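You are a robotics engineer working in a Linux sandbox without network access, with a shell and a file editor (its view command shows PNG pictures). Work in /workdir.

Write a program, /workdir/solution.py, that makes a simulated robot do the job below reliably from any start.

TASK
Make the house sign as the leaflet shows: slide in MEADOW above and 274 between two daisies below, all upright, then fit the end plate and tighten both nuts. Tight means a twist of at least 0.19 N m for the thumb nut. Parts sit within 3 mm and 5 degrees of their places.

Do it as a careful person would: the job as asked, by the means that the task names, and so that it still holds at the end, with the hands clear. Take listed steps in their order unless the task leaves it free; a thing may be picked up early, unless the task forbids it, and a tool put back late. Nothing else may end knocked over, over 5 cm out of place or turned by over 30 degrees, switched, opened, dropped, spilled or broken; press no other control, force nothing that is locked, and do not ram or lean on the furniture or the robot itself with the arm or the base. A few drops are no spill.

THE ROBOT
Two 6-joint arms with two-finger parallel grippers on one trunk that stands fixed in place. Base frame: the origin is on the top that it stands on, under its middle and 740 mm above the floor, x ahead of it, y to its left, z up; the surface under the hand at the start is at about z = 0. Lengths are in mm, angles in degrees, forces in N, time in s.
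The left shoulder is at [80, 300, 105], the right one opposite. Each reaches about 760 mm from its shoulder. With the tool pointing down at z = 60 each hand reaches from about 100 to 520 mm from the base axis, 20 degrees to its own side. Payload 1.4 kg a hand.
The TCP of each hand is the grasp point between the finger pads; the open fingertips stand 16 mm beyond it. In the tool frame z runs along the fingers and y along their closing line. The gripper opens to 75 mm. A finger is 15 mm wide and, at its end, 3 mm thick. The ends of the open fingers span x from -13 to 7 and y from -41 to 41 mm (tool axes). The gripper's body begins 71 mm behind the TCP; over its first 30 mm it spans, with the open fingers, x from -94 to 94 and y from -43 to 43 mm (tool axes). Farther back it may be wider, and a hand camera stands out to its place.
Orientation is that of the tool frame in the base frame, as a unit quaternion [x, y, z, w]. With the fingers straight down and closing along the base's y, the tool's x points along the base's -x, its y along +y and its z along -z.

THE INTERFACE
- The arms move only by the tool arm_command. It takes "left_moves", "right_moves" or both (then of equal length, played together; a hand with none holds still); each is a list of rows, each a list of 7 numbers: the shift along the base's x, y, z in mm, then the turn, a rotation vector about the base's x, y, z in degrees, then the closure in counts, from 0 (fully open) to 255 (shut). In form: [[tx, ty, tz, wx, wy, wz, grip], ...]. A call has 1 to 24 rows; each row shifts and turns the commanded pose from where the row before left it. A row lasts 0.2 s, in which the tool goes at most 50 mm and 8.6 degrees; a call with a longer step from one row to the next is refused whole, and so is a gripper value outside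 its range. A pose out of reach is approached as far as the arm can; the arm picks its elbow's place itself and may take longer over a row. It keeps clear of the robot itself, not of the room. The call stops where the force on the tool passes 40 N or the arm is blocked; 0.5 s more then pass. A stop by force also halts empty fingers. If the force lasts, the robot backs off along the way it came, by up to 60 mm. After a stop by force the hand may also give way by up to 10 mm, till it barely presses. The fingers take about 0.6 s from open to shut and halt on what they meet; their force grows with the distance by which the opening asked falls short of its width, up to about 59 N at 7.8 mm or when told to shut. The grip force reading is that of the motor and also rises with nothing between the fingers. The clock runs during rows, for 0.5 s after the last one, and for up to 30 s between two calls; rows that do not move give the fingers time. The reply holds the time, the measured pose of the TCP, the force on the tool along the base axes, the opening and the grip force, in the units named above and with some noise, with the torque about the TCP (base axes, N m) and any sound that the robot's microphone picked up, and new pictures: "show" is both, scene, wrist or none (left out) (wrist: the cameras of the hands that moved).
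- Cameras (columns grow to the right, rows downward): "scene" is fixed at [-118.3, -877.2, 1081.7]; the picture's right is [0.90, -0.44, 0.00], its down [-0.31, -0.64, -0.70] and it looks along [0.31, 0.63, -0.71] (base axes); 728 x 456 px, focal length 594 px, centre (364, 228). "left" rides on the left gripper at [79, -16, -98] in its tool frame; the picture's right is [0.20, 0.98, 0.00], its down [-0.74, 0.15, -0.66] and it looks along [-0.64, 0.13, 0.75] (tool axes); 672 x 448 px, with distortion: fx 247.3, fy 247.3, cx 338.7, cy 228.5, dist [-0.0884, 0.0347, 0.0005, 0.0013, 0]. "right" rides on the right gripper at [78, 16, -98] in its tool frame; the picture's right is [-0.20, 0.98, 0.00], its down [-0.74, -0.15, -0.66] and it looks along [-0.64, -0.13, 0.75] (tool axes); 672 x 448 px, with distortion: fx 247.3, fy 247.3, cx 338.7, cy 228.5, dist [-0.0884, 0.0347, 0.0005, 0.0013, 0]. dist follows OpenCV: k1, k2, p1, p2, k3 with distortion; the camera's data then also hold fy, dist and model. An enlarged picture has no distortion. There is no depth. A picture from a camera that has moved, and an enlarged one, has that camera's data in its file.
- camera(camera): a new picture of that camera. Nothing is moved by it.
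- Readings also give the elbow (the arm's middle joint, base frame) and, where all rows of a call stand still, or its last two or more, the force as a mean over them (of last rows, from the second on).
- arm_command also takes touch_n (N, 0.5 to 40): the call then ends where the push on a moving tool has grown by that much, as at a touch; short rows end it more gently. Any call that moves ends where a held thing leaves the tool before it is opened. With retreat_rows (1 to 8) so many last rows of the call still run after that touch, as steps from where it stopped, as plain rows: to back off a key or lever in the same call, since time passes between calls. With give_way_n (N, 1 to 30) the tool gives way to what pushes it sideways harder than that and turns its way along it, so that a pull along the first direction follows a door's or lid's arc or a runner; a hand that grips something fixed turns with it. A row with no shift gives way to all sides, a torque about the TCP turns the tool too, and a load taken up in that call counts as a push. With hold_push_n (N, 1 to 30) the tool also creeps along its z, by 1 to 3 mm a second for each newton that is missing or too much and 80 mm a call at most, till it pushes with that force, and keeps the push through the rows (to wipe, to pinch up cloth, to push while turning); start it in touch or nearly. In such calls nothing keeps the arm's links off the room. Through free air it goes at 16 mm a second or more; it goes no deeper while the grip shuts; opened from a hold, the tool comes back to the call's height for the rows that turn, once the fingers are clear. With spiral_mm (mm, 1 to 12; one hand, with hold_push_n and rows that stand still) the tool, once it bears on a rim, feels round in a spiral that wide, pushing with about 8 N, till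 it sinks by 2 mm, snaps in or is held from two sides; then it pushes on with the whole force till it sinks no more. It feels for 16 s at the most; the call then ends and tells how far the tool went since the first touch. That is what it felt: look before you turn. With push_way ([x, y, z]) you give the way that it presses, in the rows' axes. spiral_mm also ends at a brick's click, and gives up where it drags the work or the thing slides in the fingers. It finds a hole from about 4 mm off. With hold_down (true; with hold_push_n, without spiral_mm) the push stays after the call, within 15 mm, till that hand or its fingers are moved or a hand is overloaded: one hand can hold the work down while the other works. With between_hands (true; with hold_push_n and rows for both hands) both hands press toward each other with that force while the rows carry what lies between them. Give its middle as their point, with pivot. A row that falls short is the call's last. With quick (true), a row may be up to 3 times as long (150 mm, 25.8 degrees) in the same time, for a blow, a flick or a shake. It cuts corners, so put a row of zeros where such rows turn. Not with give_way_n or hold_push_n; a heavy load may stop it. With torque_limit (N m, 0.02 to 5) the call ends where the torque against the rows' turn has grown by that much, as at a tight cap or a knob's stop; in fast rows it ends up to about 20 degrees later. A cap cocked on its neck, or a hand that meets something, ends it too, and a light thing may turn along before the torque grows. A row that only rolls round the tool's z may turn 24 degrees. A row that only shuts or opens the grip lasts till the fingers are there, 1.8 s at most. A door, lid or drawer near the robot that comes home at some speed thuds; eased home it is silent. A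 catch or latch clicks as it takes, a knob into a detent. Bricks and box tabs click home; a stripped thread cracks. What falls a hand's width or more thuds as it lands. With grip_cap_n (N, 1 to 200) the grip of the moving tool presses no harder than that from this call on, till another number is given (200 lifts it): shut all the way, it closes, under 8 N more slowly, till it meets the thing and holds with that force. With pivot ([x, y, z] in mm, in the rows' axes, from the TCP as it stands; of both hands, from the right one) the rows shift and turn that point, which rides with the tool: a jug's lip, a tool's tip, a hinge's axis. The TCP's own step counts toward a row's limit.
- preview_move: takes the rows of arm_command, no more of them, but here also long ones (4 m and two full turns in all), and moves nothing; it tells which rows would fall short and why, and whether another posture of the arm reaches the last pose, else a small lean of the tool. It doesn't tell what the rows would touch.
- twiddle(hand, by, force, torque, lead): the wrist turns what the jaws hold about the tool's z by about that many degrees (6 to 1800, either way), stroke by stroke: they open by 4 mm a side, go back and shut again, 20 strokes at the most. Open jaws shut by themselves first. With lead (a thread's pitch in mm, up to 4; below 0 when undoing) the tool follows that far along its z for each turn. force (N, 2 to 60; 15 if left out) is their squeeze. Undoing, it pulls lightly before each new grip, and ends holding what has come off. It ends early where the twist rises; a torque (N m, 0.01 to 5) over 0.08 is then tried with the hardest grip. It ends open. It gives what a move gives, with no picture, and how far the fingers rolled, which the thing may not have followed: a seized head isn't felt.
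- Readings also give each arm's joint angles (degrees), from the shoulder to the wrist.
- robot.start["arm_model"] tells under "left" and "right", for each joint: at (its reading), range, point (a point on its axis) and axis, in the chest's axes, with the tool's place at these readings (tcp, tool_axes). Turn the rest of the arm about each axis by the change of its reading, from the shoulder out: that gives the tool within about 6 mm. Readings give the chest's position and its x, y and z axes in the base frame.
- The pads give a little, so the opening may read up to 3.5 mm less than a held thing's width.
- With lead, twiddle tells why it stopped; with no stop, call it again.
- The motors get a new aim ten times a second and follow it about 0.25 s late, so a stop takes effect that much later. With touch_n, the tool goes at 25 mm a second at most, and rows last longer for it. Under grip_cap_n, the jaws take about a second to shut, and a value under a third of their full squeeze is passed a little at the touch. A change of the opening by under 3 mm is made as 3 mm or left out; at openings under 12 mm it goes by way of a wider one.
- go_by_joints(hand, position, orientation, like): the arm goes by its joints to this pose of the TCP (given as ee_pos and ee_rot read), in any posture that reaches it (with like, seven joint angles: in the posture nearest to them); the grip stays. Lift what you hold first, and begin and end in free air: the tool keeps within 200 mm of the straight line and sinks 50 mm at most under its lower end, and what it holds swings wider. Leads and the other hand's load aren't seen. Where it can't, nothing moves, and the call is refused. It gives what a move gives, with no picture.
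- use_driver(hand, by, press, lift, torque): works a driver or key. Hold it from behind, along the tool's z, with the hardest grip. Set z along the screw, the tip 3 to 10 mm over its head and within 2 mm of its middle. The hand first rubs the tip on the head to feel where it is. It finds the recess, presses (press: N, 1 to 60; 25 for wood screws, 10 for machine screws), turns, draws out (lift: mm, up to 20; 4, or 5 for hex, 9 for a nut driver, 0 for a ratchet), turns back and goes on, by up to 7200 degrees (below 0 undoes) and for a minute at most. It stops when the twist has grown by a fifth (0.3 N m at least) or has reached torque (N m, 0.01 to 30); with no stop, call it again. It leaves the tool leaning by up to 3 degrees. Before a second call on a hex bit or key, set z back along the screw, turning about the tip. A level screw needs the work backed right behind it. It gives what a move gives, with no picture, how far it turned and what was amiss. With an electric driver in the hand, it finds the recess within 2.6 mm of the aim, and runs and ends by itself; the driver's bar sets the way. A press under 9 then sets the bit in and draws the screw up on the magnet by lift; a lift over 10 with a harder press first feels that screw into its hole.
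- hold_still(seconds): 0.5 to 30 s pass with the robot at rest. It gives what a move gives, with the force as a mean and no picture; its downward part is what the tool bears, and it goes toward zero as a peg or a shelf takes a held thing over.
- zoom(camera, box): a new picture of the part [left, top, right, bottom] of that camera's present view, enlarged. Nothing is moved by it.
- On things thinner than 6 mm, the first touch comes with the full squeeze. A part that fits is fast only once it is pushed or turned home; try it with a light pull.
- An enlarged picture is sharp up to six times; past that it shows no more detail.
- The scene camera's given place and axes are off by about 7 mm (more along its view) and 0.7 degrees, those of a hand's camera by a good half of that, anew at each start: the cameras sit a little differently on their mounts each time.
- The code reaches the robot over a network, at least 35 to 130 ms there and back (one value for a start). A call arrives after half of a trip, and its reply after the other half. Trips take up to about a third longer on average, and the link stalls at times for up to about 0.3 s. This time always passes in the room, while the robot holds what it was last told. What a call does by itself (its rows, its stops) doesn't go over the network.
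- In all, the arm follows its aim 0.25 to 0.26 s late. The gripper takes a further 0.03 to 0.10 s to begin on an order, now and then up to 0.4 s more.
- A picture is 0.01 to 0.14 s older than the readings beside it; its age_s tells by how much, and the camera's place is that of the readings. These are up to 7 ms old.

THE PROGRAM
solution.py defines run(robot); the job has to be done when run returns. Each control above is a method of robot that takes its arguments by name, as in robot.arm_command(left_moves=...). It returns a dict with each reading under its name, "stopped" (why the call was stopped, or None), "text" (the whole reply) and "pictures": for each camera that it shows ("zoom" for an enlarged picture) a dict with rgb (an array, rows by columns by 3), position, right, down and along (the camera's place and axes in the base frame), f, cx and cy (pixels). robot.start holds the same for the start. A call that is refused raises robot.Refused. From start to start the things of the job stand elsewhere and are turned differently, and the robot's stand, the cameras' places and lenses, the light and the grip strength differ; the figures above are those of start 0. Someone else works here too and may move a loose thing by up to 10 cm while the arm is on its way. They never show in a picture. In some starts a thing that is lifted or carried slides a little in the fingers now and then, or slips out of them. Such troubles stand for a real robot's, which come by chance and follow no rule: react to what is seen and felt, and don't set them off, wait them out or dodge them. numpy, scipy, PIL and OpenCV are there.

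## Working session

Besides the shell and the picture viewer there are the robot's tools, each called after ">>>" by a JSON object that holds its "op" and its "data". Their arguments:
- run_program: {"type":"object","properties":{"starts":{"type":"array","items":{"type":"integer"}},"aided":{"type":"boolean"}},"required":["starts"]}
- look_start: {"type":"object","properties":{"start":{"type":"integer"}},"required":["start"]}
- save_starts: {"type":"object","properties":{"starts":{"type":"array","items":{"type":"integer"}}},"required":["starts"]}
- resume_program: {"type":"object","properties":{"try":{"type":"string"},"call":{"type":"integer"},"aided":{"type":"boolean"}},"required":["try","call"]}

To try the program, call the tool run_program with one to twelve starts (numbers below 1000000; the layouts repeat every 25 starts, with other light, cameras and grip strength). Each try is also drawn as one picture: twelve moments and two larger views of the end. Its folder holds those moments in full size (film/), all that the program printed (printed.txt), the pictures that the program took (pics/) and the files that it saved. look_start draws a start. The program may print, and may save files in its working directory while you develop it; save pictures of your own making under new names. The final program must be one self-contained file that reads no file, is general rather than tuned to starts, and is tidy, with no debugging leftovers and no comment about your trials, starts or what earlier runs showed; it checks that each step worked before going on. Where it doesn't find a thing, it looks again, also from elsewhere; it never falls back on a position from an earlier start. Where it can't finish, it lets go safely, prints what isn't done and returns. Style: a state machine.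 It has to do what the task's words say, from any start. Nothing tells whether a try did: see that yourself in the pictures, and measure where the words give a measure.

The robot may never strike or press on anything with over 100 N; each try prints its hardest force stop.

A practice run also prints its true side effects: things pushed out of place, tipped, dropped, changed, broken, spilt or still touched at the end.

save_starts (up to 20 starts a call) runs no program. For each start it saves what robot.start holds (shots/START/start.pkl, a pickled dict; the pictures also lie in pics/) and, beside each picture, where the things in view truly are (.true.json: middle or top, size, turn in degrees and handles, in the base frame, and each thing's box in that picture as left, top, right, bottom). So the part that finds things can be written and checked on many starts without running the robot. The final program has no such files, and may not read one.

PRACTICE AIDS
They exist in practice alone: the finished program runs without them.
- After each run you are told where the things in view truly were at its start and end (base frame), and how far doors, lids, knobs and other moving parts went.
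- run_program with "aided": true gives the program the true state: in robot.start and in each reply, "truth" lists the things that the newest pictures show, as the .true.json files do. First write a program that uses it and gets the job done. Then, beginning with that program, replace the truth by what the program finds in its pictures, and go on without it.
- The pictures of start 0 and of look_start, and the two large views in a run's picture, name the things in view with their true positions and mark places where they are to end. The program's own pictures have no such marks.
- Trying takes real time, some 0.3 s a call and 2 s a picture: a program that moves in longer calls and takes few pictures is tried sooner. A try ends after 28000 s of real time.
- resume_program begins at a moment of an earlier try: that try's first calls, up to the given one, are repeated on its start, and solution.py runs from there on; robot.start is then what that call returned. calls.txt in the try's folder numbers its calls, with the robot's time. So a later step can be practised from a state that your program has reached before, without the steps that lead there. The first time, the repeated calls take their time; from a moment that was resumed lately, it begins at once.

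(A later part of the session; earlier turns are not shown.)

```bash
cd /workdir; cat src/g_plan.py
```

```text
# ---------------------------------------------------------------- planning

TRAVEL = 54.0
LEANS = (-30, -15, 0, 15, 30, 41)
REGRASP, MOST_HAZARD = 3.0, 22.0
PAD, NO_LOAD = np.array([0, 0, 12.0]), np.zeros((0, 3))
NUT_GAP, NUT_TIPS, ARC_STEP = 39.0, RAIL_TOP + PLATE_THICK + 4, 7.5
HAND_BULK = np.vstack([grid((-94, -55, -15, 14), (-43, 0, 43), (-71,)), grid((-94, -44, 6), (-43, 43), (-110,)),
                       grid((55, 97), (-32, 32), (-80, -118)), grid((-84, -4), (-40, 40), (-165, -225))])

LINK_BULK = {2: grid((-28,), (-33, 33), (100, 170, 245)), 3: np.vstack([grid((-36, 36), (-36, 36), (0, 74)), (-88, 0, 76)])}

# The robot keeps balls (middle, radius) on a moving arm out of capsules (two ends, radius) around the rest of it.
FINGER_BALLS = np.array([(-2, 0, 8, 2), (2, 8, -30, 1), (-31, 3, -25, 6), (-81, 14, -62, 9), (-7, 12, -62, 11)])
PALM_BALLS = np.array([(-79, 23, -75, 13), (-39, 6, -86, 29), (-5, 33, -75, 2)])
CAMERA_BALLS = np.array([(89, -17, -113, 6), (86, -28, -109, 1), (37, -12, -108, 2), (-46, 0, -142, 24)])
LINK_BALLS = {2: np.array([(-60, 0, 130, 29)]), 3: np.array([(-59, 0, 76, 31), (21, 0, 53, 25), (-7, 0, 10, 44)])}
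MAST = ((-11, 0, 6, 5, 0, 26, 58), (-5, 0, 33, -1, 0, 81, 41), (3, 0, 84, -117, 0, 426, 27))
FOOT = ((-1, 92, -62, -1, -92, -62, 32), (21, 84, -61, 21, -84, -61, 31))
LIMBS = {0: (15, 23, -4, 15, -23, -4, 43), 1: (9, 0, -5, -16, 0, 262, 46), 2: (-55, 0, 0, -60, 0, 260, 60),
         6: (-20, 0, -200, 0, 0, -60, 130)}


def hand_points(gap):
    racks = grid((-92,), np.linspace(-1, 1, 5) * (gap / 2 + 22), (-49,))
    return np.vstack([finger_hull(1, gap), finger_hull(-1, gap), racks, HAND_BULK])


def clearance(arm, links, others, gap):
    """Least distance between an arm and the rest of the robot, from the poses of both arms' links."""
    half = np.vstack([FINGER_BALLS + (0, gap / 2, 0, 0), PALM_BALLS])
    groups = {6: np.vstack([half, half * (1, -1, 1, 1), CAMERA_BALLS * (1, arm.side, 1, 1)]), **LINK_BALLS}
    middles = np.concatenate([apply(links[k], balls[:, :3]) for k, balls in groups.items()], -2)
    radii = np.concatenate([balls[:, 3] for balls in groups.values()])

    def distance(T, capsule, count=None):
        start, end = np.split(apply(T, np.reshape(capsule[:6], (2, 3))), 2, -2)
        offsets, axis = middles[..., :count, :] - start, end - start
        along = np.clip(offsets @ np.swapaxes(axis, -1, -2) / length(axis)[..., None] ** 2, 0, 1)
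        return (length(offsets - along * axis) - radii[:count]).min(-1) - capsule[6]
    feet = [shift(*np.reshape(chain[0], (-1, 4, 4))[0, :3, 3]) for chain in (links, others)]
    return np.min([distance(np.eye(4), capsule) for capsule in MAST]
                  + [distance(T, capsule) for T in feet for capsule in FOOT]
                  + [distance(others[k], capsule) for k, capsule in LIMBS.items()]
                  + [distance(links[k], LIMBS[k], len(groups[6])) for k in (0, 1)], 0)


def hover(T):
    """The pose raised so that it can be carried over all the parts."""
    return shift(z=max(TRAVEL - T[2, 3], 28)) @ T


class Step:
    """One part of the job: where it is laid in the frame, and where it ends."""

    def __init__(self, label, laid, final=None, last=False):
        self.label, self.laid, self.final, self.last = label, laid, laid if final is None else final, last

    def __str__(self):
        return {"plate": "the end plate", "nut": "a thumb nut"}.get(self.label, f"the {self.label} tile")

    def on_track(self, T):
        """Whether a pose in the frame lies on the way from where the thing is laid to where it ends."""
        nearest = np.clip(T[:3, 3], *np.sort([self.laid[:3, 3], self.final[:3, 3]], 0))
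        turned = wrap(yaw_of(T), SYMMETRY.get(self.label, 360))
        return (np.abs(T[:3, 3] - nearest) < (9, 5, 6)).all() and abs(turned) < 8 and tilt_of(T) < 9


def leaflet_steps():
    steps = []
    for y, row in ((CHANNEL_Y, "MEADOW"), (-CHANNEL_Y, ("daisy", "2", "7", "4", "daisy"))):
        for k, label in enumerate(row):
            final = shift(WIDTHS[label] * (k + 0.5) - CHANNEL_END, y, FLOOR)
            steps.append(Step(label, shift(CHANNEL_END + 4.7 + WIDTHS[label] / 2, y, FLOOR), final, k == len(row) - 1))
    steps.append(Step("plate", shift(STUD_X, 0, RAIL_TOP)))
    return steps + [Step("nut", shift(STUD_X, y, STUD_TOP), shift(STUD_X, y, RAIL_TOP + PLATE_THICK))
                    for y in (STUD_Y, -STUD_Y)]


class Grip:
    """A way for one arm to hold a thing: `hold` is the tool's pose in the thing's frame.

    The steepest lean is for reaching far; it takes the thing by its near end."""

    def __init__(self, arm, label, side, lean):
        self.arm, self.label, self.lean, self.steep, self.tries = arm, label, lean, lean > 30, 0
        across = side % 180 == 90
        sizes = {"nut": (2 * NUT_RADIUS, 0), "plate": (14, 50)}.get(label) or (WIDTHS[label], TILE_LENGTH)
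        self.width, extent = sizes if across or label == "nut" else sizes[::-1]
        self.gap = min(self.width + 16, OPEN)
        off_centre = self.steep * max(extent / 2 - 13, 0)
        self.hold = turn(2, side) @ shift(-off_centre) @ upright(0, lean) @ shift(*-PAD)
        self.level = {"nut": 4.5, "plate": PLATE_THICK + 2.5}.get(label, 2.0)
        self.hold[2, 3] += self.level - self.tips()
        self.fits_frame = (across or label == "nut") and -15 <= lean <= 30
        self.cost = 0.6 * (lean / 30) ** 2 + 0.5 * (lean < -15)

    def tips(self):
        """Height of the fingertips over the thing's underside."""
        return apply(self.hold, finger_hull(1, self.width))[:, 2].min()

    def holds(self):
        """Whether the shut fingers stand as far apart as the thing is wide."""
        return -5 < self.arm.gap - self.width < 2


class Pusher(Grip):
    """The shut fingers behind a tile: `hold` is the tool's pose from the foot of the tile's rear edge."""

    def __init__(self, arm, side, lean):
        super().__init__(arm, "M", side, lean)
        self.width = self.gap = 0
        sections = np.vstack([finger_hull(1, 0), finger_hull(-1, 0)]).reshape(2, -1, 4, 3)
        ends = apply(self.hold, np.linspace(sections[:, 0], sections[:, 1], 17).reshape(-1, 3))
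        low = ends[ends[:, 2] < TILE_THICK - 1]
        front = low[low[:, 0] < low[:, 0].min() + 0.5].mean(0)
        self.hold = shift(-front[0], -front[1], 1) @ self.hold
        overhang = front[0] - ends[ends[:, 2] < TILE_THICK + 7, 0].min()
        self.fits_frame = overhang < 6
        self.cost += 0.2 * overhang + 0.6 * (side % 180 != 90)


def grips(arms, label):
    sides = {"nut": range(0, 360, 30), "plate": (90, 270)}.get(label, range(0, 360, 90))
    return [Grip(arm, label, side, lean) for arm in arms for side in sides for lean in LEANS]


class Planner:
    """Chooses grips, places to put a thing down for a new grip, views, and ways through the air."""

    def __init__(self, world):
        self.world, self.shunned, self.parks = world, [], {}

    def hazard(self, arm, q, gap, load=NO_LOAD):
        """How badly the arm crowds the room and the robot itself, both as the motors read it and as it truly is."""
        other = next(other for other in self.world.arms if other is not arm)
        links, park, room = arm.links(q), self.parks.get(other, other.q), self.world.room
        free = np.minimum(clearance(arm, arm.chain(q), other.chain(park), gap), clearance(arm, links, other.links(park), gap) + 10)
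        cost = (np.clip(12 - free, 0, None) / 3) ** 2
        if room:
            hand = apply(links[-1], np.vstack([hand_points(gap), load]))
            limbs = [apply(links[k], bulk) for k, bulk in LINK_BULK.items()]
            cost += 0.3 * room.intrusion(hand) + (room.collision(np.concatenate([hand, *limbs], -2)) / 18) ** 2
        return cost

    def effort(self, arm, tools, gap, lift=TRAVEL):
        """How awkward it is to work at tool poses and `lift` mm over them; infinite out of reach."""
        q = arm.solve(np.stack([tools, shift(z=lift) @ tools]))
        slack = np.minimum(q - JOINT_LOW, JOINT_HIGH - q).min(0)
        cost = 2 * (np.clip(1 - slack / (10, 10, 12, 4, 10, 12), 0, None) ** 2).sum(-1) + 0.3 * (q[0, ..., 5] / 116) ** 2
        cost = np.array(cost + 0.05 * np.clip(-q[..., 1].min(0) - 10, 0, None))
        reached = ~np.isnan(cost)
        if reached.any():
            hazard = self.hazard(arm, q[:, reached], gap).max(0)
            cost[reached] += np.where(hazard < MOST_HAZARD, hazard, np.inf)
        for who, T in self.shunned:
            alike = (apart(tools, T) < 45) & (np.abs(tools - T)[..., :3, :3].max((-1, -2)) < 0.2)
            cost += 4 * alike * (who is arm)
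        return np.where(np.isnan(cost), np.inf, cost)

    def crowding(self, tools, gap, mark):
        """How deep the hand would reach into the other things, with a margin that grows away from the fingertips."""
        hand, depth = hand_points(gap), np.zeros(np.shape(tools)[:-2])
        hand = hand[apply(tools, hand)[..., 2].reshape(-1, len(hand)).min(0) < STUD_TOP]
        margins = (4 + 0.2 * (TIP - hand[:, 2]))[:, None, None] * (1, 1, 0)
        for other in self.world.marks:
            near = inside(other, tools, 130)
            if other is not mark and near.any():
                local, boxes = apply(inv(other.pose) @ tools[near], hand)[..., None, :], SHAPES[other.label].boxes
                within = np.minimum(local - boxes[:, 0] + 99 * Z, boxes[:, 1] - local) + margins
                depth[near] += within.min(-1).max((-1, -2), initial=0)
        return depth

    # -- taking and laying

    def spots(self, label, own):
        """Poses on the bare table where a thing can be put down with room for the fingers."""
        radius = length(SHAPES[label].half) + 18
        places = shift(*grid(np.arange(100, 700, 25), np.arange(-700, 701, 25)).T)
        free = distance_to(~self.world.room.bare)[cells(places[:, :2, 3])] > radius
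        for mark in self.world.marks:
            free &= ~inside(mark, places, radius) | (mark is own)
        kept = []
        for place in places[free]:
            if all(apart(place, other) > 60 for other in kept):
                kept.append(place)
        return (np.reshape(kept, (-1, 1, 4, 4)) @ turn(2, np.arange(0, SYMMETRY.get(label, 360), 30))).reshape(-1, 4, 4)

    def at_frame(self, grip, places):
        """Effort of working with a grip at poses in the frame; over a nut the hand should be upright, its camera on the frame's side."""
        tools = places @ grip.hold
        cost = self.effort(grip.arm, self.world.frame.pose @ tools, min(grip.gap, grip.width + 12), TRAVEL - FLOOR) + grip.cost
        if grip.label == "nut":
            cost += (length((tools @ shift(-60))[..., :2, 3] - (100, 0)) / 80) ** 2 + abs(grip.lean) / 4
        return cost if grip.fits_frame else cost + np.inf

    def laying(self, step, grip):
        """Effort of laying the thing in the frame with a grip, and the best pose for it there."""
        turns = {"nut": np.arange(0, 360, 30), "plate": (0, 180)}.get(step.label, (0,))
        places = step.laid @ turn(2, np.array(turns))
        cost = self.at_frame(grip, places)
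        return cost.min(), places[cost.argmin()]

    def relays(self, step, choices, direct, own):
        """Places for a new grip, the effort that remains from each, and that which remains with each grip."""
        spots = self.spots(step.label, own)
        table = self.taking(choices, spots, own) + [[2 * grip.steep] for grip in choices]
        onward = direct
        for _ in range(3):
            rest = REGRASP + (table + onward[:, None]).min(0)
            onward = np.minimum(direct, (table + rest).min(1, initial=np.inf))
        return spots, rest, onward

    def taking(self, choices, places, own, lift=TRAVEL):
        """Effort of taking a thing at places with each of some grips; `own` is its mark."""
        return np.array([self.effort(grip.arm, places @ grip.hold, grip.gap, lift) + grip.cost
                         + 0.8 * self.crowding(places @ grip.hold, grip.gap, own) for grip in choices])

    def choose_grip(self, step, mark):
        """The best grip on a thing where it lies, and the whole effort of the step with it."""
        choices = grips(self.world.arms, step.label)
        for grip in choices:
            grip.gap -= 6 * isinstance(mark, Perch)
        taking = self.taking(choices, mark.pose, mark, hover(mark.pose)[2, 3] - mark.pose[2, 3])
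        onward = np.array([self.laying(step, grip)[0] for grip in choices])
        if (taking + onward).min() > taking.min() + onward.min() + REGRASP:
            onward = self.relays(step, choices, onward, mark)[2]
        return choices[(taking + onward).argmin()], (taking + onward).min()

    def choose_place(self, step, grip):
        """Where to take a held thing: (True, pose in the frame) or (False, pose on the table)."""
        choices = grips(self.world.arms, step.label)
        direct = np.array([self.laying(step, choice)[0] for choice in choices])
        cost, place = self.laying(step, grip)
        if cost < direct.min() + REGRASP:
            return True, place
        spots, rest, _ = self.relays(step, choices, direct, None)
        here = self.taking([grip], spots, None)[0] + apart(spots, grip.arm.tool()) / 600
        total = here + np.minimum(rest, 1000)
        if not np.isfinite(min(cost, total.min(initial=np.inf))):
            raise Setback(f"there is no place to take {step} to")
        return (True, place) if cost <= total.min(initial=np.inf) else (False, spots[total.argmin()])

    def choose_drag(self, mark):
        """For a thing too far off or too cramped to grip well: the shut fingertips on its top, and a pull that frees it."""
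        arms, shape, choices = self.world.arms, SHAPES[mark.label], grips(self.world.arms, mark.label)
        taking = self.taking(choices, mark.pose, mark).min()
        if taking < 5:
            return None
        headings, leans, rolls = grid(range(0, 360, 15), range(10, 61, 10), range(-120, 121, 30)).T
        spots = apply(turn(2, headings), [(12 - shape.half.min(), 0, 0)])[:, 0]
        tops = np.max([high[2] * (np.abs(spots[:, :2]) < high[:2] + 3).all(1) for _, high in shape.boxes], 0)
        holds = shift(*spots[:, :2].T, tops) @ upright(headings, leans) @ turn(2, rolls) @ shift(-2, 0, -TIP)
        tools = mark.pose @ holds
        cost = np.array([self.effort(arm, tools, 0) for arm in arms]) + leans / 30 + self.crowding(tools, 0, mark)
        cost += np.clip(22 - apply(tools, HAND_BULK)[..., 2].min(1), 0, None) / 3
        if not cost.min() < taking:
            return None
        which, best = np.unravel_index(cost.argmin(), cost.shape)
        grip = Grip(arms[which], mark.label, 0, 0)
        grip.hold, grip.gap = holds[best], 0
        note("drag", grip.arm.name, cost.min(), headings[best] + yaw_of(mark.pose), leans[best], rolls[best])
        bearings, spans = grid(range(-105, 106, 15), range(40, 221, 20)).T
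        pulls = -spans[:, None] * (mark.pose @ turn(2, headings[best] + bearings))[:, :3, 0]
        trails = shift(*np.moveaxis(np.linspace(0, pulls, 9)[1:], -1, 0)) @ mark.pose
        cost = np.minimum(self.taking(choices, trails[-1], mark).min(0), 12 + apart(trails[-1], shift(*grip.arm.base)) / 50)
        cost += spans / 120 + (bearings / 100) ** 2 + self.effort(grip.arm, trails[1::2] @ grip.hold, 0).mean(0)
        cost += 3 * self.world.room.intrusion(apply(trails, shape.hull(8))).max(0)
        for other in self.world.marks:
            met = inside(other, trails, length(shape.half)) & (other is not mark)
            cost += 6 * (met.mean(0) + met[-1])
        return grip, pulls[cost.argmin()]

    # -- working on a thing in the frame

    def handler(self, label, *places):
        """The grip for looking at a thing at poses in the frame, and for pushing or turning it there."""
        arms, foot = self.world.arms, self.world.frame.pose @ shift(*places[0][:2, 3])
        arcs = {arm: len(self.arc(arm, foot)) if label == "nut" else 99 for arm in arms}
        pushers = (Pusher(arm, side, lean) for arm in arms for side in range(0, 360, 30) for lean in (-15, 0, 15, 30))

        def cost(grip):
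            change = np.abs(grip.arm.solve(self.world.frame.pose @ places[0] @ grip.hold) - grip.arm.q).max()
            return self.at_frame(grip, np.array(places)).max() + np.nan_to_num(change) / 150 + 120 / (arcs[grip.arm] + 1)
        return min((grip for grip in (pushers if label in WIDTHS else grips(arms, label)) if grip.fits_frame), key=cost)

    def arc(self, arm, foot):
        """A long clockwise run of tool poses with the fingers around the nut on a stud; they lean if that gains room."""
        choices = [Grip(arm, "nut", 0, lean) for lean in (0, 15, 30, -15)]
        holds = np.array([shift(z=NUT_TIPS - grip.level) @ grip.hold for grip in choices])
        tools = shift(*foot[:3, 3]) @ turn(2, -np.arange(0, 720, ARC_STEP)) @ holds[:, None]
        cost = self.effort(arm, tools, NUT_GAP, 0) + self.world.room.intrusion(apply(tools, hand_points(NUT_GAP)))
        runs = [(row, list(run)) for row, free in enumerate(cost < cost.min() + 2)
                for good, run in itertools.groupby(range(len(free)), key=free.item) if good]
        row, run = max(runs, key=lambda entry: min(len(entry[1]), 14) + len(entry[1]) / 50 - 2 * entry[0], default=(0, []))
        return tools[row, run]

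    # -- searching and travelling

    def vantages(self, near):
        """Arms, tool poses and the places they look at: a given place from several sides, then all the table."""
        room, places = self.world.room, grid(np.arange(60, 850, 140), np.arange(-840, 841, 140))
        places = places[(distance_to(room.table) < 30)[cells(places)] & (room.afar[cells(places)] < 150)]
        places = sorted(places, key=lambda place: length(place - near))
        yaws, leans = grid(range(0, 360, 30), (0, 20, 40)).T
        used = collections.defaultdict(float)
        for place in [near] * 2 + places[:6] + [near] + places[6:] + places:
            tools = shift(*place) @ upright(yaws, leans) @ shift(18, 0, -110)
            efforts = np.array([self.effort(arm, tools, OPEN, 0) for arm in self.world.arms])
            costs = np.where(efforts < 3.5, efforts + leans / 40 + used[tuple(place)], np.inf)
            which, best = np.unravel_index(costs.argmin(), costs.shape)
            used[tuple(place)] += 3 * (np.abs(wrap(yaws - yaws[best])) < 80)
            if np.isfinite(costs.min()):
                yield self.world.arms[which], tools[best], place

    def routes(self, arm, ends):
        """Postures to pass between two others: none, drawn in toward the arm's foot, swung aside, or raised."""
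        tools, outward = arm.tool(ends), turn(2, ends[:, 0])[:, :3, 0]
        radii = ((tools[:, :3, 3] - arm.base) * outward).sum(1)
        yield []
        for radius in (360, 280, 200):
            yield arm.solve(shift(*(outward * (radius - radii)[:, None]).T) @ tools)
        for swung in (ends + (swing, 0, 0, 0, 0, 0) for swing in (-15, 15, -30, 30)):
            yield from (swung[:1], swung[1:], swung)
        yield arm.solve(shift(z=120) @ tools)

    def way(self, arm, goal, gap, load):
        """A path to a posture that keeps the arm and its load off the table and away from tall things."""
        points, ends = np.vstack([hand_points(gap), load]), np.array([arm.q, goal])
        low = min(apply(arm.tool(ends), points)[..., 2].min(), TRAVEL)
        best = np.inf, None, None
        for route in self.routes(arm, ends):
            path = arm.sweep([q for q in route if not np.isnan(q).any()] + [goal])
            trace = arm.tool(path)
            raised = arm.solve(shift(z=np.clip(low - apply(trace, points)[..., 2].min(1), 0, None)) @ trace)
            path = np.where(np.isnan(raised), path, raised)
            risk = self.hazard(arm, path, gap, load)
            risk += np.clip(low - 6 - apply(arm.tool(path), points)[..., 2].min(1), 0, None)
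            best = min(best, (risk.sum() + 0.08 * len(path), risk.max(), path), key=lambda entry: entry[0])
            if risk.sum() < 0.5:
                break
        if best[1] > self.hazard(arm, ends, gap, load).max() + 20:
            raise Blocked(f"the {arm.name} arm has no free way")
        return best[2]
```

```bash
cd /workdir; ls runs/034_start12 | head -30; sed -n 140,345p runs/034_start12/log.txt | cut -c1-170
```

```text
calls.txt
dbg
film
film.png
log.txt
pics
printed.txt
solution.py
state_44.pkl
tap.pkl
tap.txt
to True [127.4  33.2  14.4] 0.00
-- lay_tile D #207 319s
hold v029 0.97/78 [-0.2  0.5 -0.3 -0.4 -0.1 -0.2]
frame v030 0.99/406 [ 1.4 -0.1 -0.2 -0.   0.   0.1]
lowered [ 0.1 -0.2  0.7] 0.14 [0.8, -0.4, 0.8]
swayed [-0.4 -1.6 -1.2] [0.6, -0.1, 1.8]
-- check_tile D #215 328s
frame v031 0.97/325 [ 1.1 -0.3  0.3 -0.   0.2 -0. ]
inspect v032 0.98/109 [126.9  31.9  12.9  -1.    0.2  -0.2] left 0
-- slide_tile D #218 330s
lowered [-0.4 -0.3  0.8] 0.18 [-0.2, 0.5, 1.8]
push 144.37 [-0.2  1.  -1. ] [3.8, -0.4, 0.7] 0
push 130.02 [ 0.5 -0.5  0.7] [-1.1, 0.5, -0.1] 0.00
push 115.68 [ 2.3  0.4 -1. ] [-0.7, 0.7, -0.1] 0.25
push 101.34 [ 3.   0.7 -0.2] [-0.4, 1.2, 1.0] 0.00
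push 87.00 [ 2.2 -1.2  0.3] [-3.2, 1.0, -0.2] 0.00
-- check_tile D #228 339s
frame v033 0.97/294 [-0.7  0.2  0.5 -0.1 -0.2 -0.1]
inspect v034 0.97/71 [74.4 32.7 14.2  0.  -0.   0.5] left 0
-- advance D #231 341s
-- choose O #231 341s
grip left 55.00 -30 inf [743.2 142.2   0. ]
drag left 1.83 -13.52 50.00 -90.00
-- approach O #231 342s
measure v035 1.00/130
at [-3.1 -0.7 -2.4  0.   0.  -0.1]
-- drag O #233 344s
pressed [-116.7   28.1   -0. ] [ 4.7 -0.9  3.1] 1.66 [-2.6, -0.2, 3.2] 50.00
dragged [ 7.9 -2.1  4.6] 2.95 [2.7, -0.7, -0.2]
-- choose O #238 349s
grip left 35.00 30 4.85 [630.6 172.2   0. ]
-- approach O #238 351s
measure v036 None 1.00/130
at [ 2.4 10.9  1.6  0.   0.   1.2]
-- grasp O #241 354s
lowered [-0.8  0.6 -0.3] 0.51 [2.7, 0.3, 2.6]
gap 33.80 35.00
-- carry O #249 360s
to False [550. 125.   0.] 180.00
-- put_down O #250 364s
hold v037 0.99/74 [ 0.4 -1.2  0.7  0.8  0.3 -0.5]
lowered [-1.6  0.4  2.9] 0.26 [3.3, 0.0, 1.8]
-- choose O #257 369s
grip left 35.00 -15 0.52 [548.3 125.3   0. ]
-- approach O #257 370s
measure v038 1.00/130
at [-1.6 -3.9  0.7  0.   0.   0.3]
-- grasp O #261 374s
lowered [-0.4 -0.6  0.8] 0.32 [2.1, -0.6, 2.3]
gap 33.80 35.00
-- carry O #267 379s
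to True [127.4  33.2  14.4] 0.00
-- lay_tile O #268 382s
hold v039 1.00/80 [-0.3 -0.1 -1.3 -0.8 -0.1 -0.3]
frame v040 0.94/323 [ 1.4 -0.6  1.  -0.  -0.   0. ]
lowered [ 0.5 -0.2  0.7] 0.03 [1.1, 0.3, 0.7]
swayed [-0.3 -0.6 -1.7] [0.1, 0.1, 0.5]
-- check_tile O #279 395s
frame v041 0.97/322 [ 0.9 -0.6  0.1 -0.1  0.2 -0.1]
inspect v042 0.97/108 [127.5  32.   12.9  -1.    0.2   0. ] left 0
-- slide_tile O #282 397s
lowered [0.7 0.1 0.7] 0.13 [-0.1, -0.9, 1.4]
push 145.03 [ 0.5 -0.8 -0.4] [2.0, -0.1, 0.4] 0
push 130.53 [ 0.9 -0.6 -0. ] [1.4, 0.7, 0.9] 0.00
push 116.02 [ 1.5 -0.5 -0.3] [-1.1, 0.5, 0.0] 0.00
push 101.51 [ 2.6 -0.  -0.1] [-2.2, 0.5, 0.0] 0.00
push 87.00 [3.  0.7 0.4] [-1.8, 1.3, 0.5] 0.00
-- check_tile O #293 406s
frame v043 0.99/304 [-1.2  0.1  0.3 -0.  -0.1 -0.1]
inspect v044 1.00/73 [75.5 33.8 14.2 -0.   0.   0.1] left 0
-- advance O #296 409s
-- choose W #296 409s
grip left 55.00 0 3.12 [128.2 -46.8   0. ]
-- approach W #296 410s
measure v045 0.99/129
at [ 0.3 -0.8  1.3  0.   0.   0.2]
-- grasp W #299 413s
lowered [ 0.1  0.2 -0. ] 0.28 [-0.2, -0.3, 3.1]
gap 54.10 55.00
-- carry W #303 417s
to False [175.  75.   0.] 60.00
-- put_down W #304 421s
hold v046 1.00/91 [ 0.3  0.5  0.3  0.1 -0.4 -0. ]
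lowered [-1.1  0.6  0.8] 0.20 [0.1, 2.0, 4.9]
-- choose W #310 427s
grip left 35.00 0 0.02 [173.9  75.7   0. ]
-- approach W #310 427s
measure v047 1.00/130
at [ 1.2 -1.5 -1.5  0.   0.   0.4]
-- grasp W #312 430s
lowered [-0.6  0.6  1.2] 0.42 [0.7, 0.5, 2.9]
gap 33.80 35.00
-- carry W #316 433s
to True [127.4  33.2  14.4] 0.00
-- lay_tile W #317 436s
hold v048 0.99/79 [-0.2  0.7 -0.1 -0.7 -0.1 -0.1]
frame v049 0.98/402 [ 1.3  0.2 -0.   0.  -0.1  0. ]
lowered [0.6 0.5 0.2] 0.16 [0.7, -0.2, 1.0]
swayed [ 0.2 -1.6 -1.2] [-0.4, 0.3, 3.0]
-- check_tile W #328 448s
frame v050 0.97/319 [ 0.1  0.3  0.1  0.1  0.1 -0.2]
inspect v051 0.99/109 [127.9  32.1  13.   -1.    0.3  -0.5] left 0
-- slide_tile W #331 450s
lowered [ 0.6 -0.3  1.4] 0.25 [-0.1, 0.5, 0.2]
push 145.37 [-0.3  0.1  0.2] [1.0, 0.6, 0.4] 0
push 130.78 [ 1.1 -0.5 -0.3] [1.2, -0.1, -0.6] 0.00
push 116.19 [ 3.   0.6 -0.4] [1.7, 1.3, 0.1] 0.00
push 101.59 [ 4.   1.  -0.7] [-1.3, 1.1, -0.4] 0.00
push 87.00 [12.4  0.6  0.2] [-1.1, 3.3, -0.2] 0.00
-- check_tile W #341 460s
frame v052 0.99/309 [-1.   0.4 -0.2  0.1 -0.2 -0.1]
inspect v053 0.87/65 [85.9 33.  14.1 -0.  -0.   0.9] left 0
-- advance W #344 463s
-- choose daisy #344 463s
grip left 42.00 0 1.93 [218.2 -20.2   0. ]
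-- approach daisy #344 463s
measure v054 1.00/142
at [ 0.7 -1.3  0.5  0.   0.  -0.1]
-- grasp daisy #347 466s
lowered [-0.6  0.4  0.7] 0.17 [0.7, -0.6, 1.7]
gap 40.80 42.00
-- carry daisy #351 470s
to True [130.9 -33.2  14.4] 0.00
-- lay_tile daisy #352 473s
hold v055 1.00/93 [-0.4 -0.8 -0.6  0.3  0.4  0.1]
frame v056 0.97/264 [ 0.9 -0.4 -0.1 -0.2  0.4 -0.3]
lowered [ 0.2 -0.4  0.4] 0.08 [-0.9, 0.3, 0.7]
swayed [-0.6 -1.6 -0.7] [2.2, -0.5, 0.7]
-- check_tile daisy #362 484s
frame v057 0.97/286 [ 0.3 -0.9  0.3  0.2  0.   0.1]
inspect v058 1.00/124 [130.6 -34.   13.3  -0.9   0.2  -0.5] left 0
-- slide_tile daisy #365 486s
lowered [ 0.6 -0.3  0.9] 0.32 [0.0, -1.3, 0.6]
push 151.63 [-0.4 -0.5  0.6] [0.2, 0.0, 1.1] 0
push 138.70 [1.6 0.1 0.6] [-0.3, 0.4, 0.3] 0.13
push 125.78 [1.4 0.1 0. ] [-0.5, 0.9, -0.4] 0.20
push 112.85 [ 1.6 -0.3  1.1] [-0.4, 0.4, 0.1] 0.00
push 99.93 [ 1.5 -0.6 -0.3] [-1.9, 1.0, 0.3] 0.61
push 87.00 [ 3.1 -0.3  1.2] [-1.1, 0.1, -0.3] 0.00
-- check_tile daisy #377 497s
frame v059 0.94/265 [-0.9 -0.2  0.5  0.1 -0.2  0. ]
inspect v060 1.00/79 [ 71.6 -33.6  13.8  -0.    0.1   0.3] left 0
-- advance daisy #380 500s
-- choose 2 #380 500s
grip left 42.00 0 0.05 [ 77.9 110.    0. ]
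-- approach 2 #380 501s
measure v061 1.00/142
at [ 0.5 -1.6 -1.4  0.   0.  -0. ]
-- grasp 2 #383 504s
lowered [ 0.3 -0.9  1. ] 0.14 [1.2, 0.5, 4.9]
gap 40.80 42.00
-- carry 2 #388 508s
to True [130.9 -33.2  14.4] 0.00
-- lay_tile 2 #389 512s
hold v062 1.00/95 [-0.3  2.2 -0.2 -0.6 -0.1 -0.2]
frame v063 0.99/272 [ 1.1 -0.8 -0.2  0.   0.1  0.2]
lowered [ 0.2 -0.6  0.1] 0.13 [-1.8, -1.3, 2.5]
swayed [-1.  -1.3 -0.6] [2.6, -0.2, 3.3]
-- check_tile 2 #400 525s
frame v064 0.97/284 [ 1.3 -1.2  0.4  0.1 -0.   0.1]
inspect v065 1.00/122 [130.8 -34.1  13.4  -0.9   0.5  -0.2] left 0
-- slide_tile 2 #403 527s
lowered [-0.9 -0.2 -0.9] 0.17 [-1.4, -0.1, 0.5]
push 151.84 [-0.2 -0.   0.3] [-0.1, 0.4, -0.9] 0
push 138.87 [ 0.4 -0.2 -0.6] [3.7, 0.2, 0.4] 0.00
push 125.90 [1.2 0.7 0.3] [1.3, 0.2, -0.5] 0.00
push 112.93 [ 2.4 -0.3 -0.9] [1.2, -0.2, 0.0] 0.00
push 99.97 [2.2 1.4 0.1] [-2.0, -0.3, 0.3] 0.00
push 87.00 [ 1.5 -0.8  1.8] [-3.8, 2.1, -0.5] 0.00
-- check_tile 2 #415 539s
frame v066 0.94/272 [-0.9  0.  -0.2  0.1  0.  -0.1]
inspect v067 0.98/79 [ 71.2 -33.9  13.8   0.    0.1   0. ] left 0
-- advance 2 #418 542s
-- choose 7 #418 542s
grip left 55.00 -30 inf [ 725.4 -301.9    0. ]
drag right 30.38 326.67 60.00 0.00
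-- approach 7 #418 542s
measure v068 1.00/142
at [-1.7  1.8  2.   0.   0.  -0.5]
-- drag 7 #421 547s
pressed [-80.8 160.8  -0. ] [ 1.5  1.9 17.3] 1.33 [-0.8, 0.7, 10.7] 60.00
dragged [ 15.  -11.9  22.8] 5.16 [-2.1, -4.9, 5.9]
-- choose 7 #429 554s
grip right 42.00 41 7.63 [ 657.3 -157.2    0. ]
-- approach 7 #429 556s
measure v069 None
SETBACK the 7 tile is not seen where it was
-- recover 7 #432 559s
-- choose 7 #433 559s
-- search 7 #433 559s
around v070
around v071
around v072
around v073
around v074
around v075
around v076
around v077
around v078
around v079
around v080
around v081
around v082
around v083
around v084
around v085
```

View /workdir/runs/034_start12/film.png

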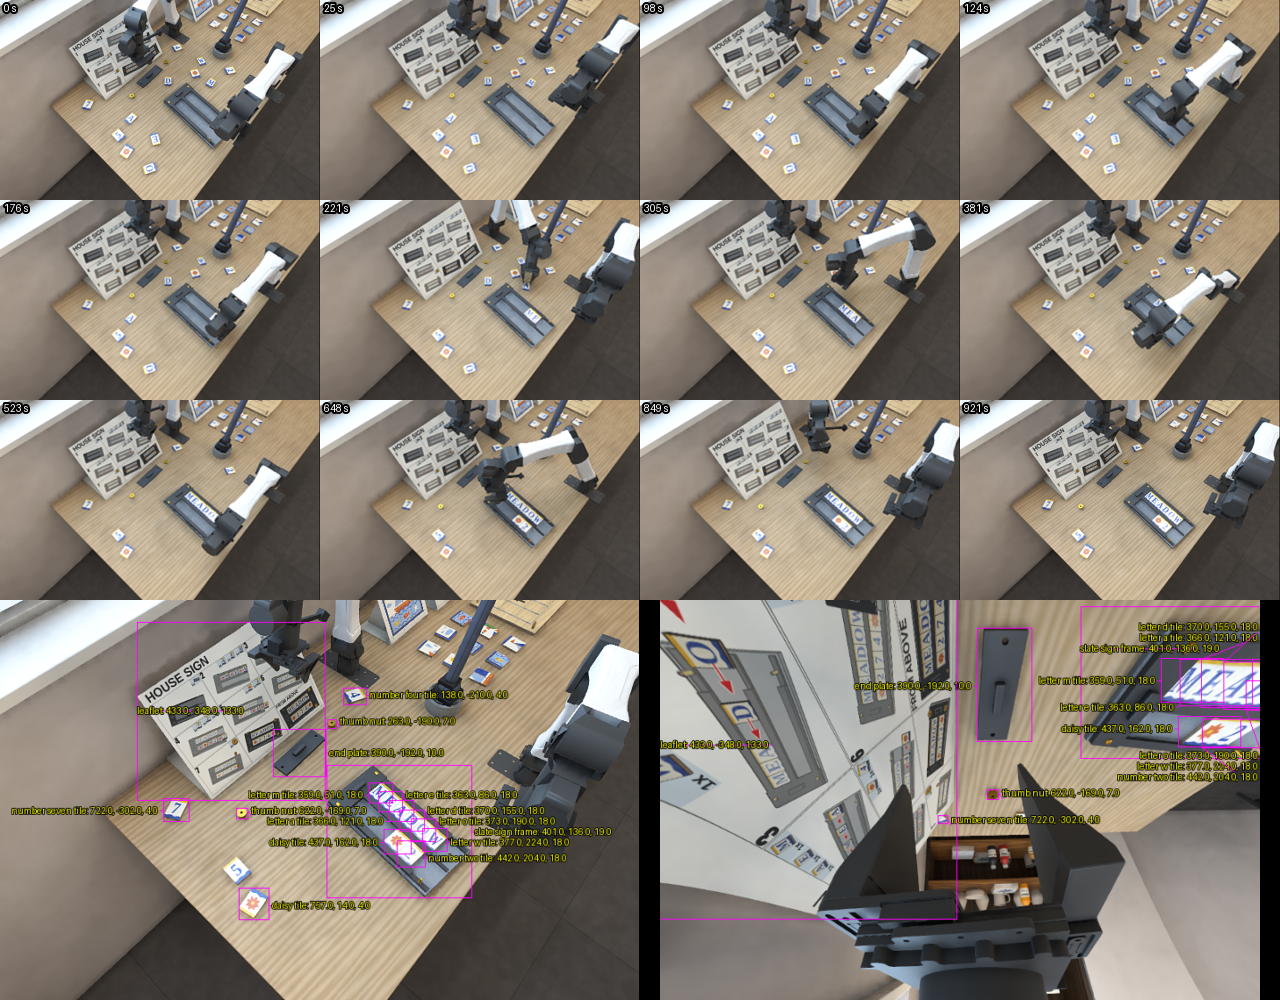

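```bash
cd /workdir; cat src/f_world.py; ls runs/034_start12/film
```

```text
# ---------------------------------------------------------------- what is known of the table

SYMMETRY = {"plate": 180, "nut": 0.001}
CELL = 5.0
MAP_X, MAP_Y = np.arange(-150, 850, CELL), np.arange(-900, 900, CELL)


def motions(T):
    """The six small motions of a frame, as rows of shift, spin and a point on the spin's axis."""
    return np.c_[np.kron(np.eye(2), T[:3, :3].T), np.tile(T[:3, 3], (6, 1))]


def felt_at(T, rows):
    """The twists that such motions give to a pose, as columns."""
    shifts = rows[:, :3] + np.cross(np.radians(rows[:, 3:6]), T[:3, 3] - rows[:, 6:])
    return np.c_[shifts @ T[:3, :3], rows[:, 3:6] @ T[:3, :3]].T


class HandEye:
    """A hand camera at the moment of one picture."""
    UNSTEADY = np.array([1, 1, 1, 0.2, 0.2, 0.2])

    def __init__(self, arm):
        self.owner, self.q, self.terms, self.known_for = arm, arm.q, arm.error_terms(arm.q), None

    def camera(self):
        arm = self.owner
        if self.known_for is not arm.error:
            links = arm.footing() @ arm.chain(self.q + (self.terms * arm.error[:18].reshape(3, 6)).sum(0))
            tool = links[-1] @ twist(arm.error[18:24])
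            joints = np.tile([motions(link)[3 + axis] for link, axis in zip(links, JOINT_AXES)], (3, 1))
            joints[:, 3:6] *= self.terms.reshape(18, 1)
            self.motions = np.vstack([joints, motions(tool), motions(shift(*arm.base))])
            self.pose, self.known_for = tool @ arm.mount, arm.error
        return self.pose


class SceneEye:
    """The fixed camera, with the error of its given pose."""
    UNSTEADY = np.array([1, 1, 3, 0.05, 0.05, 0.05])
    ERROR_MEAN, ERROR_SPREAD = np.zeros(6), np.array([6, 6, 12, 0.6, 0.6, 0.6])

    def __init__(self, picture):
        axes = Rotation.from_matrix(np.c_[picture["right"], picture["down"], picture["along"]]).as_matrix()
        self.given, self.error, self.owner = pose(axes, picture["position"]), np.zeros(6), self
        self.motions = motions(self.given)

    def camera(self):
        return self.given @ twist(self.error)


class Mark:
    """A thing at one place of rest, with the fits that show it there."""

    def __init__(self, label, T):
        self.label, self.pose, self.sightings = label, flat(T[0, 3], T[1, 3], yaw_of(T)), []

    def facing(self, T):
        """Of the poses that look alike, the one nearest to T."""
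        period = SYMMETRY.get(self.label, 360)
        return self.pose @ turn(2, period * np.round((yaw_of(T) - yaw_of(self.pose)) / period))

    def matches(self, T, within):
        return apart(self.pose, T) < within and abs(wrap(yaw_of(T) - yaw_of(self.facing(T)))) < 3 + within / 4

    def add(self, fit):
        wobble = felt_at(fit.pose, motions(fit.eye.camera())) * fit.eye.UNSTEADY
        floor = np.array([0.3, 0.3, 0.3 + 0.004 * length(fit.in_camera[:3, 3]), 0.3, 0.3, 0.1])
        spread = inv(fit.information + 1e-4 * np.eye(6)) + wobble @ wobble.T + np.diag(floor ** 2)
        self.sightings = self.sightings[:20] + self.sightings[20:][-50:] + [(fit, inv(spread))]


class Perch(Mark):
    """A thing that lies on top of something or leans on it; it is of no use for the calibration."""

    def __init__(self, label, T):
        super().__init__(label, T)
        self.pose = T

    def add(self, fit):
        self.pose = fit.pose


def calibrate(owners, marks, rounds):
    """Adjust the errors of the arms and of the scene camera, and the marks, until all sightings agree."""
    edges = np.cumsum([0] + [len(owner.error) for owner in owners])
    parts, n = {owner: slice(a, b) for owner, a, b in zip(owners, edges, edges[1:])}, edges[-1]
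    stiffness = np.concatenate([owner.ERROR_SPREAD for owner in owners]) ** -2.0
    for _ in range(rounds):
        A, followers = np.diag(stiffness), []
        b = stiffness * np.concatenate([owner.ERROR_MEAN - owner.error for owner in owners])
        for mark in marks:
            N, g = np.diag(np.r_[np.zeros(n), [1e-6] * 3]), np.zeros(n + 3)
            for fit, weight in mark.sightings:
                eye, seen = fit.eye, fit.pose
                T = mark.facing(seen)
                residual, J = untwist(inv(T) @ seen), np.zeros((6, n + 3))
                J[:, parts[eye.owner]] = felt_at(T, eye.motions)
                J[:2, n:n + 2], J[5, n + 2] = -T[:2, :2].T, -1
                weighted = J.T @ weight / (1 + residual @ weight @ residual / 12)
                N, g = N + weighted @ J, g - weighted @ residual
            K = np.linalg.solve(N[n:, n:], np.c_[N[n:, :n], g[n:]])
            A, b = A + N[:n, :n] - N[:n, n:] @ K[:, :n], b + g[:n] - N[:n, n:] @ K[:, n]
            followers.append(K)
        step = np.linalg.solve(A, b)
        for owner in owners:
            owner.error = owner.error + step[parts[owner]]
        for mark, K in zip(marks, followers):
            dx, dy, dyaw = K[:, n] - K[:, :n] @ step
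            mark.pose = shift(dx, dy) @ mark.pose @ turn(2, dyaw)


def disc(radius):
    size = 2 * round(radius / CELL) + 1
    return cv2.getStructuringElement(cv2.MORPH_ELLIPSE, (size, size))


def distance_to(mask):
    return CELL * cv2.distanceTransform(np.uint8(~mask), cv2.DIST_L2, cv2.DIST_MASK_PRECISE)


def cells(points):
    """Map indices of points."""
    return tuple(np.clip(np.round((points[..., k] - axis[0]) / CELL), 0, len(axis) - 1).astype(int)
                 for k, axis in enumerate((MAP_X, MAP_Y)))


def footprint(T, half):
    local = (np.dstack(np.meshgrid(MAP_X, MAP_Y, indexing="ij")) - T[:2, 3]) @ levelled(T)[:2, :2]
    return (np.abs(local) < half).all(-1)


def mosaic(views, bare):
    """The table from above with colours counted from those of the `bare` cells, and where it is wood."""
    looks, wood = np.zeros((2, *bare.shape), np.float32)
    total = np.zeros((*bare.shape, 3), np.float32)
    for view in views:
        colour, seen = view.plan(inv(view.camera), MAP_X, MAP_Y)
        slant = np.hypot(MAP_X[:, None] - view.camera[0, 3], MAP_Y - view.camera[1, 3]) / view.camera[2, 3]
        seen &= slant < 2.4
        if (seen & bare).sum() > 150:
            colour[..., 2] += colour[..., 1] / 2
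            colour -= np.median(colour[seen & bare], 0)
            weight = seen * (1 + slant ** 2) ** -1.5
            looks += weight
            total += weight[..., None] * np.clip(colour, -0.6, 0.6)
            wood += weight * ((np.abs(colour[..., 2] - 0.05) < 0.125) & (np.abs(colour[..., 0] + 0.12) < 0.58))
    plan = Plan(total / np.maximum(looks, 1e-6)[..., None], looks > 0, MAP_X, MAP_Y)
    return plan, cv2.medianBlur(np.uint8(wood > 0.35 * looks), 3) > 0


def morph(mask, operation, radius):
    return cv2.morphologyEx(np.uint8(mask), operation, disc(radius)) > 0


def larger(mask, area):
    """The connected parts of a mask that cover more than an area."""
    _, parts, sizes, _ = cv2.connectedComponentsWithStats(np.uint8(mask))
    return mask & (sizes[parts, cv2.CC_STAT_AREA] * CELL ** 2 > area)


class Room:
    """Where the table is bare, and how high all that is not part of the job may stand.

    `heights` rise wherever no table is seen; `boards` holds the light things that lean away from the parts."""

    def __init__(self, plan, wood, world):
        arms, marks, things = world.arms, world.marks, world.covered(14)
        chest = np.mean([arm.base for arm in arms], 0)
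        feet = np.any([footprint(shift(*place), half) for place, half in
                       [(chest, (70, 60))] + [(arm.footing()[:3, 3] + arm.base, (50, 110)) for arm in arms]], 0)
        stand = footprint(shift(chest[0] - 30, chest[1]), (110, 330)) | feet
        parts = cv2.connectedComponents(np.uint8(morph(wood | things, cv2.MORPH_OPEN, 12)))[1]
        table = np.isin(parts, parts[things]) & (parts > 0)
        tall = morph(larger(~table & ~stand, 12000), cv2.MORPH_CLOSE, 30) & ~things & ~stand
        depth = distance_to(~tall) - distance_to(tall)
        self.heights = np.maximum(np.minimum(3 * (depth + 30), 12 * (depth + 6)), 10 * (~table & ~stand))
        among = np.zeros(wood.shape, np.uint8)
        places = np.c_[cells(np.array([mark.pose[:2, 3] for mark in marks]))[::-1]]
        cv2.fillConvexPoly(among, cv2.convexHull(places.astype(np.int32)), 1)
        self.table, self.afar = table, distance_to(among > 0)
        self.bare = table & ~feet & (self.heights < 1) & (self.afar < 45)
        light = plan.seen & (cv2.GaussianBlur(plan.colour[..., 0], (0, 0), 3) > -0.45)
        self.boards = self.slopes(tall, morph(larger(morph(tall & light, cv2.MORPH_OPEN, 30), 30000), cv2.MORPH_CLOSE, 80))

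    def slopes(self, tall, light):
        """Heights that rise away from the parts over all that is broad and light and has table in front of it."""
        mask = tall & light
        edges = np.dstack(np.gradient(cv2.GaussianBlur(np.float32(mask), (0, 0), 4)))
        away = max(turn(2, np.arange(0, 360, 5))[:, :2, 0],
                   key=lambda way: (np.maximum(edges @ way, 0) ** 8 * np.exp(-self.afar / 80)).sum())
        steps = np.arange(1, 30)[:, None] * away
        fronted = np.any([ndimage.shift(self.table, 3 * step, order=0) for step in steps], 0)
        mask = tall & morph(morph(mask & fronted, cv2.MORPH_OPEN, 40), cv2.MORPH_DILATE, 20)
        behind, heights = mask, 15.0 * mask
        for step in steps:
            behind = behind & ndimage.shift(mask, step, order=0, mode="nearest")
            heights += 2.1 * CELL * behind
        return cv2.dilate(heights, disc(10))

    def intrusion(self, points):
        """Mean depth of points (..., n, 3) under the heights."""
        return np.clip(self.heights[cells(points)] - np.maximum(points[..., 2], 0), 0, 200).mean(-1)

    def collision(self, points):
        """Greatest depth of points (..., n, 3) in the boards."""
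        return np.maximum(self.boards[cells(points)] - np.maximum(points[..., 2], 0), 0).max(-1)


class World:
    """The arms, the cameras, and the marks of all things that have been found."""

    def __init__(self, robot):
        self.robot, self.arms = robot, [Arm(robot, "left"), Arm(robot, "right")]
        self.scene = SceneEye(robot.start["pictures"]["scene"])
        self.marks, self.former, self.last_seen = [], [], {}
        self.frame_label, self.room, self.plain_wood = "frame", None, None
        self.lenses = {arm: View(robot.start["pictures"][arm.name], None) for arm in self.arms}

    def look(self, arm=None, box=None):
        """A new view of a hand camera or of the scene camera, whole or a box of it enlarged."""
        name = arm.name if arm else "scene"
        reply = self.robot.camera(camera=name) if box is None else self.robot.zoom(camera=name, box=box)
        picture = reply["pictures"][name if box is None else "zoom"]
        if not arm:
            return View(picture, self.scene)
        view = View(picture, HandEye(arm))
        hide_hand(view, arm.mount, arm.gap)
        return view

    def look_around(self, arm, label, place):
        """Fits of the things of a kind around a place, on the table or on others, but not as pictures on a leaflet."""
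        is_frame = label == self.frame_label
        for x, y, reach in [(0, 0, 140 + length(SHAPES[label].half)), *grid((-60, 60), (-60, 60), [90])]:
            middle = place + (x, y)
            view = self.close_up(arm, apply(shift(*middle), corners(box(-reach, reach, -reach, reach, 0, 20))))
            for base in (0,) if is_frame else (0, 18):
                fits = find(view, label, middle, reach, LEVEL if is_frame else ASKEW, base)
                note("around", view, fits, *[f"{fit.label} {fit.pose[:3, 3]}" for fit in fits])
                for fit in sorted(fits, key=lambda fit: -fit.share):
                    pictured = self.room.heights[cells(fit.pose[:3, 3])] > 70 and fit.share < 0.92
                    if fit.label == label and not pictured and (label in WIDTHS or fit.share > 0.8):
                        yield fit

    def find_mount(self, arm, wide, close):
        """Find the camera's place on the hand from views of the open fingers, and mask them anew."""
        for view in wide + close:
            view.free[:] = 1
        nominal = nominal_mount(arm.side)
        mounts = [untwist(inv(nominal) @ T) for T in (find_mount(view, arm.side) for view in wide) if T is not None]
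        if not mounts:
            raise Setback(f"the {arm.name} camera does not show its fingers")
        arm.mount, arm.error = nominal @ twist(np.median(mounts, 0)), arm.error.copy()
        for view in wide + close:
            hide_hand(view, arm.mount, OPEN)

    def close_up(self, arm, points):
        """An enlarged view that holds some points, as far as the camera sees them."""
        lens = self.lenses[arm]
        uv = np.clip(lens.pixels(apply(inv(arm.tool() @ arm.mount), points)), 0, lens.size)
        half = np.clip((np.ptp(uv, axis=0) / lens.size).max(), 0.2, 0.9) * lens.size / 2
        middle = np.clip((uv.min(0) + uv.max(0)) / 2, half, lens.size - half)
        return self.look(arm, np.round(np.r_[middle - half, middle + half]).astype(int).tolist())

    @property
    def frame(self):
        return self.all(self.frame_label)[0]

    def all(self, label):
        return sorted((mark for mark in self.marks if mark.label == label), key=lambda mark: -len(mark.sightings))

    def record(self, fit, within):
        """Add a fit to the mark that it matches, or else to a new one."""
        mark = next((mark for mark in self.all(fit.label) if mark.matches(fit.pose, within)), None)
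        if mark is None:
            mark = Mark(fit.label, fit.pose)
            self.marks.append(mark)
        mark.add(fit)
        return mark

    def record_close(self, fit):
        """Record a fit that was made from near enough to tell whether the thing lies flat on the table."""
        if fit.pose[2, 3] > 6 or tilt_of(fit.pose) > 7:
            self.marks.append(Perch(fit.label, fit.pose))
        else:
            self.record(fit, 20)

    def retire(self, mark):
        """The thing has left this place; its sightings still serve the calibration."""
        if mark in self.marks:
            self.marks.remove(mark)
            self.last_seen[mark.label] = mark.pose
            self.former += [mark] * (len(mark.sightings) > 1)

    def close_frame(self):
        """From now on the frame is known with its end plate."""
        frame = self.frame
        self.frame_label = frame.label = "closed frame"

    def calibrate(self, rounds=2):
        calibrate([*self.arms, self.scene], [mark for mark in self.marks + self.former if mark.sightings], rounds)

    def take_in_tiles(self, views):
        """Find the tiles in views, calibrating as they come, and sort the fits anew at the end."""
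        for view in views:
            for fit in find(view, "M", view.camera[:2, 3], 2.4 * view.camera[2, 3], ROUGH):
                self.record(fit, 50)
            self.calibrate()
        fits = [fit for mark in self.marks if mark.label in WIDTHS for fit, _ in mark.sightings]
        self.marks = [mark for mark in self.marks if mark.label not in WIDTHS]
        for fit in sorted(fits, key=lambda fit: length(fit.in_camera[:3, 3])):
            if all(mark.matches(fit.pose, 35) for mark in self.marks if apart(mark.pose, fit.pose) < 35):
                self.record(fit, 35)
        self.calibrate(4)

    def covered(self, margin):
        return np.any([footprint(mark.pose, SHAPES[mark.label].half + margin) for mark in self.marks], 0)

    def take_in_others(self, views, labels):
        """Mark the places that views best bear out as a frame, a plate or a nut; their mosaic, and where it is wood."""
        plan, wood = mosaic(views, self.plain_wood)
        for label in labels:
            missing = (2 if label == "nut" else 1) - len(self.all(label))
            off_table = distance_to(morph(wood, cv2.MORPH_OPEN, 12)) > SHAPES[label].half.min() + 20
            places = plan.without(self.covered(3) | off_table).spot(label) if missing > 0 else []
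            table = [[fit_thing(view, label, place, LEVEL) for place in places] for view in views]
            borne = [list(filter(None, fits)) for fits in zip(*table) if any(fit and fit.share > 0.82 for fit in fits)]
            for fits in sorted(borne, key=lambda fits: -sum(fit.share - 0.6 for fit in fits))[:missing]:
                mark = Mark(label, max(fits, key=lambda fit: fit.count).pose)
                self.marks.append(mark)
                for fit in fits:
                    if mark.matches(fit.pose, 20):
                        mark.add(fit)
            self.calibrate()
        return plan, wood

    def draw_map(self, views, labels):
        """From a mosaic of views, find the things that are no tiles, and the room."""
        tiles = [mark for mark in self.marks if mark.label in WIDTHS]
        if not tiles:
            raise Setback("no tile has been found")
        near, on = (np.any([footprint(tile.pose, reach) for tile in tiles], 0) for reach in (70, 40))
        self.plain_wood = near & ~on
        self.room = Room(*self.take_in_others(views, labels), self)


def inside(mark, T, margin):
    """Whether a pose lies over a thing's footprint."""
    return (np.abs((inv(levelled(mark.pose)) @ T)[..., :2, 3]) < SHAPES[mark.label].half + margin).all(-1)
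00_0s.png
01_25s.png
02_98s.png
03_124s.png
04_176s.png
05_221s.png
06_305s.png
07_381s.png
08_523s.png
09_648s.png
10_849s.png
11_921s.png
```

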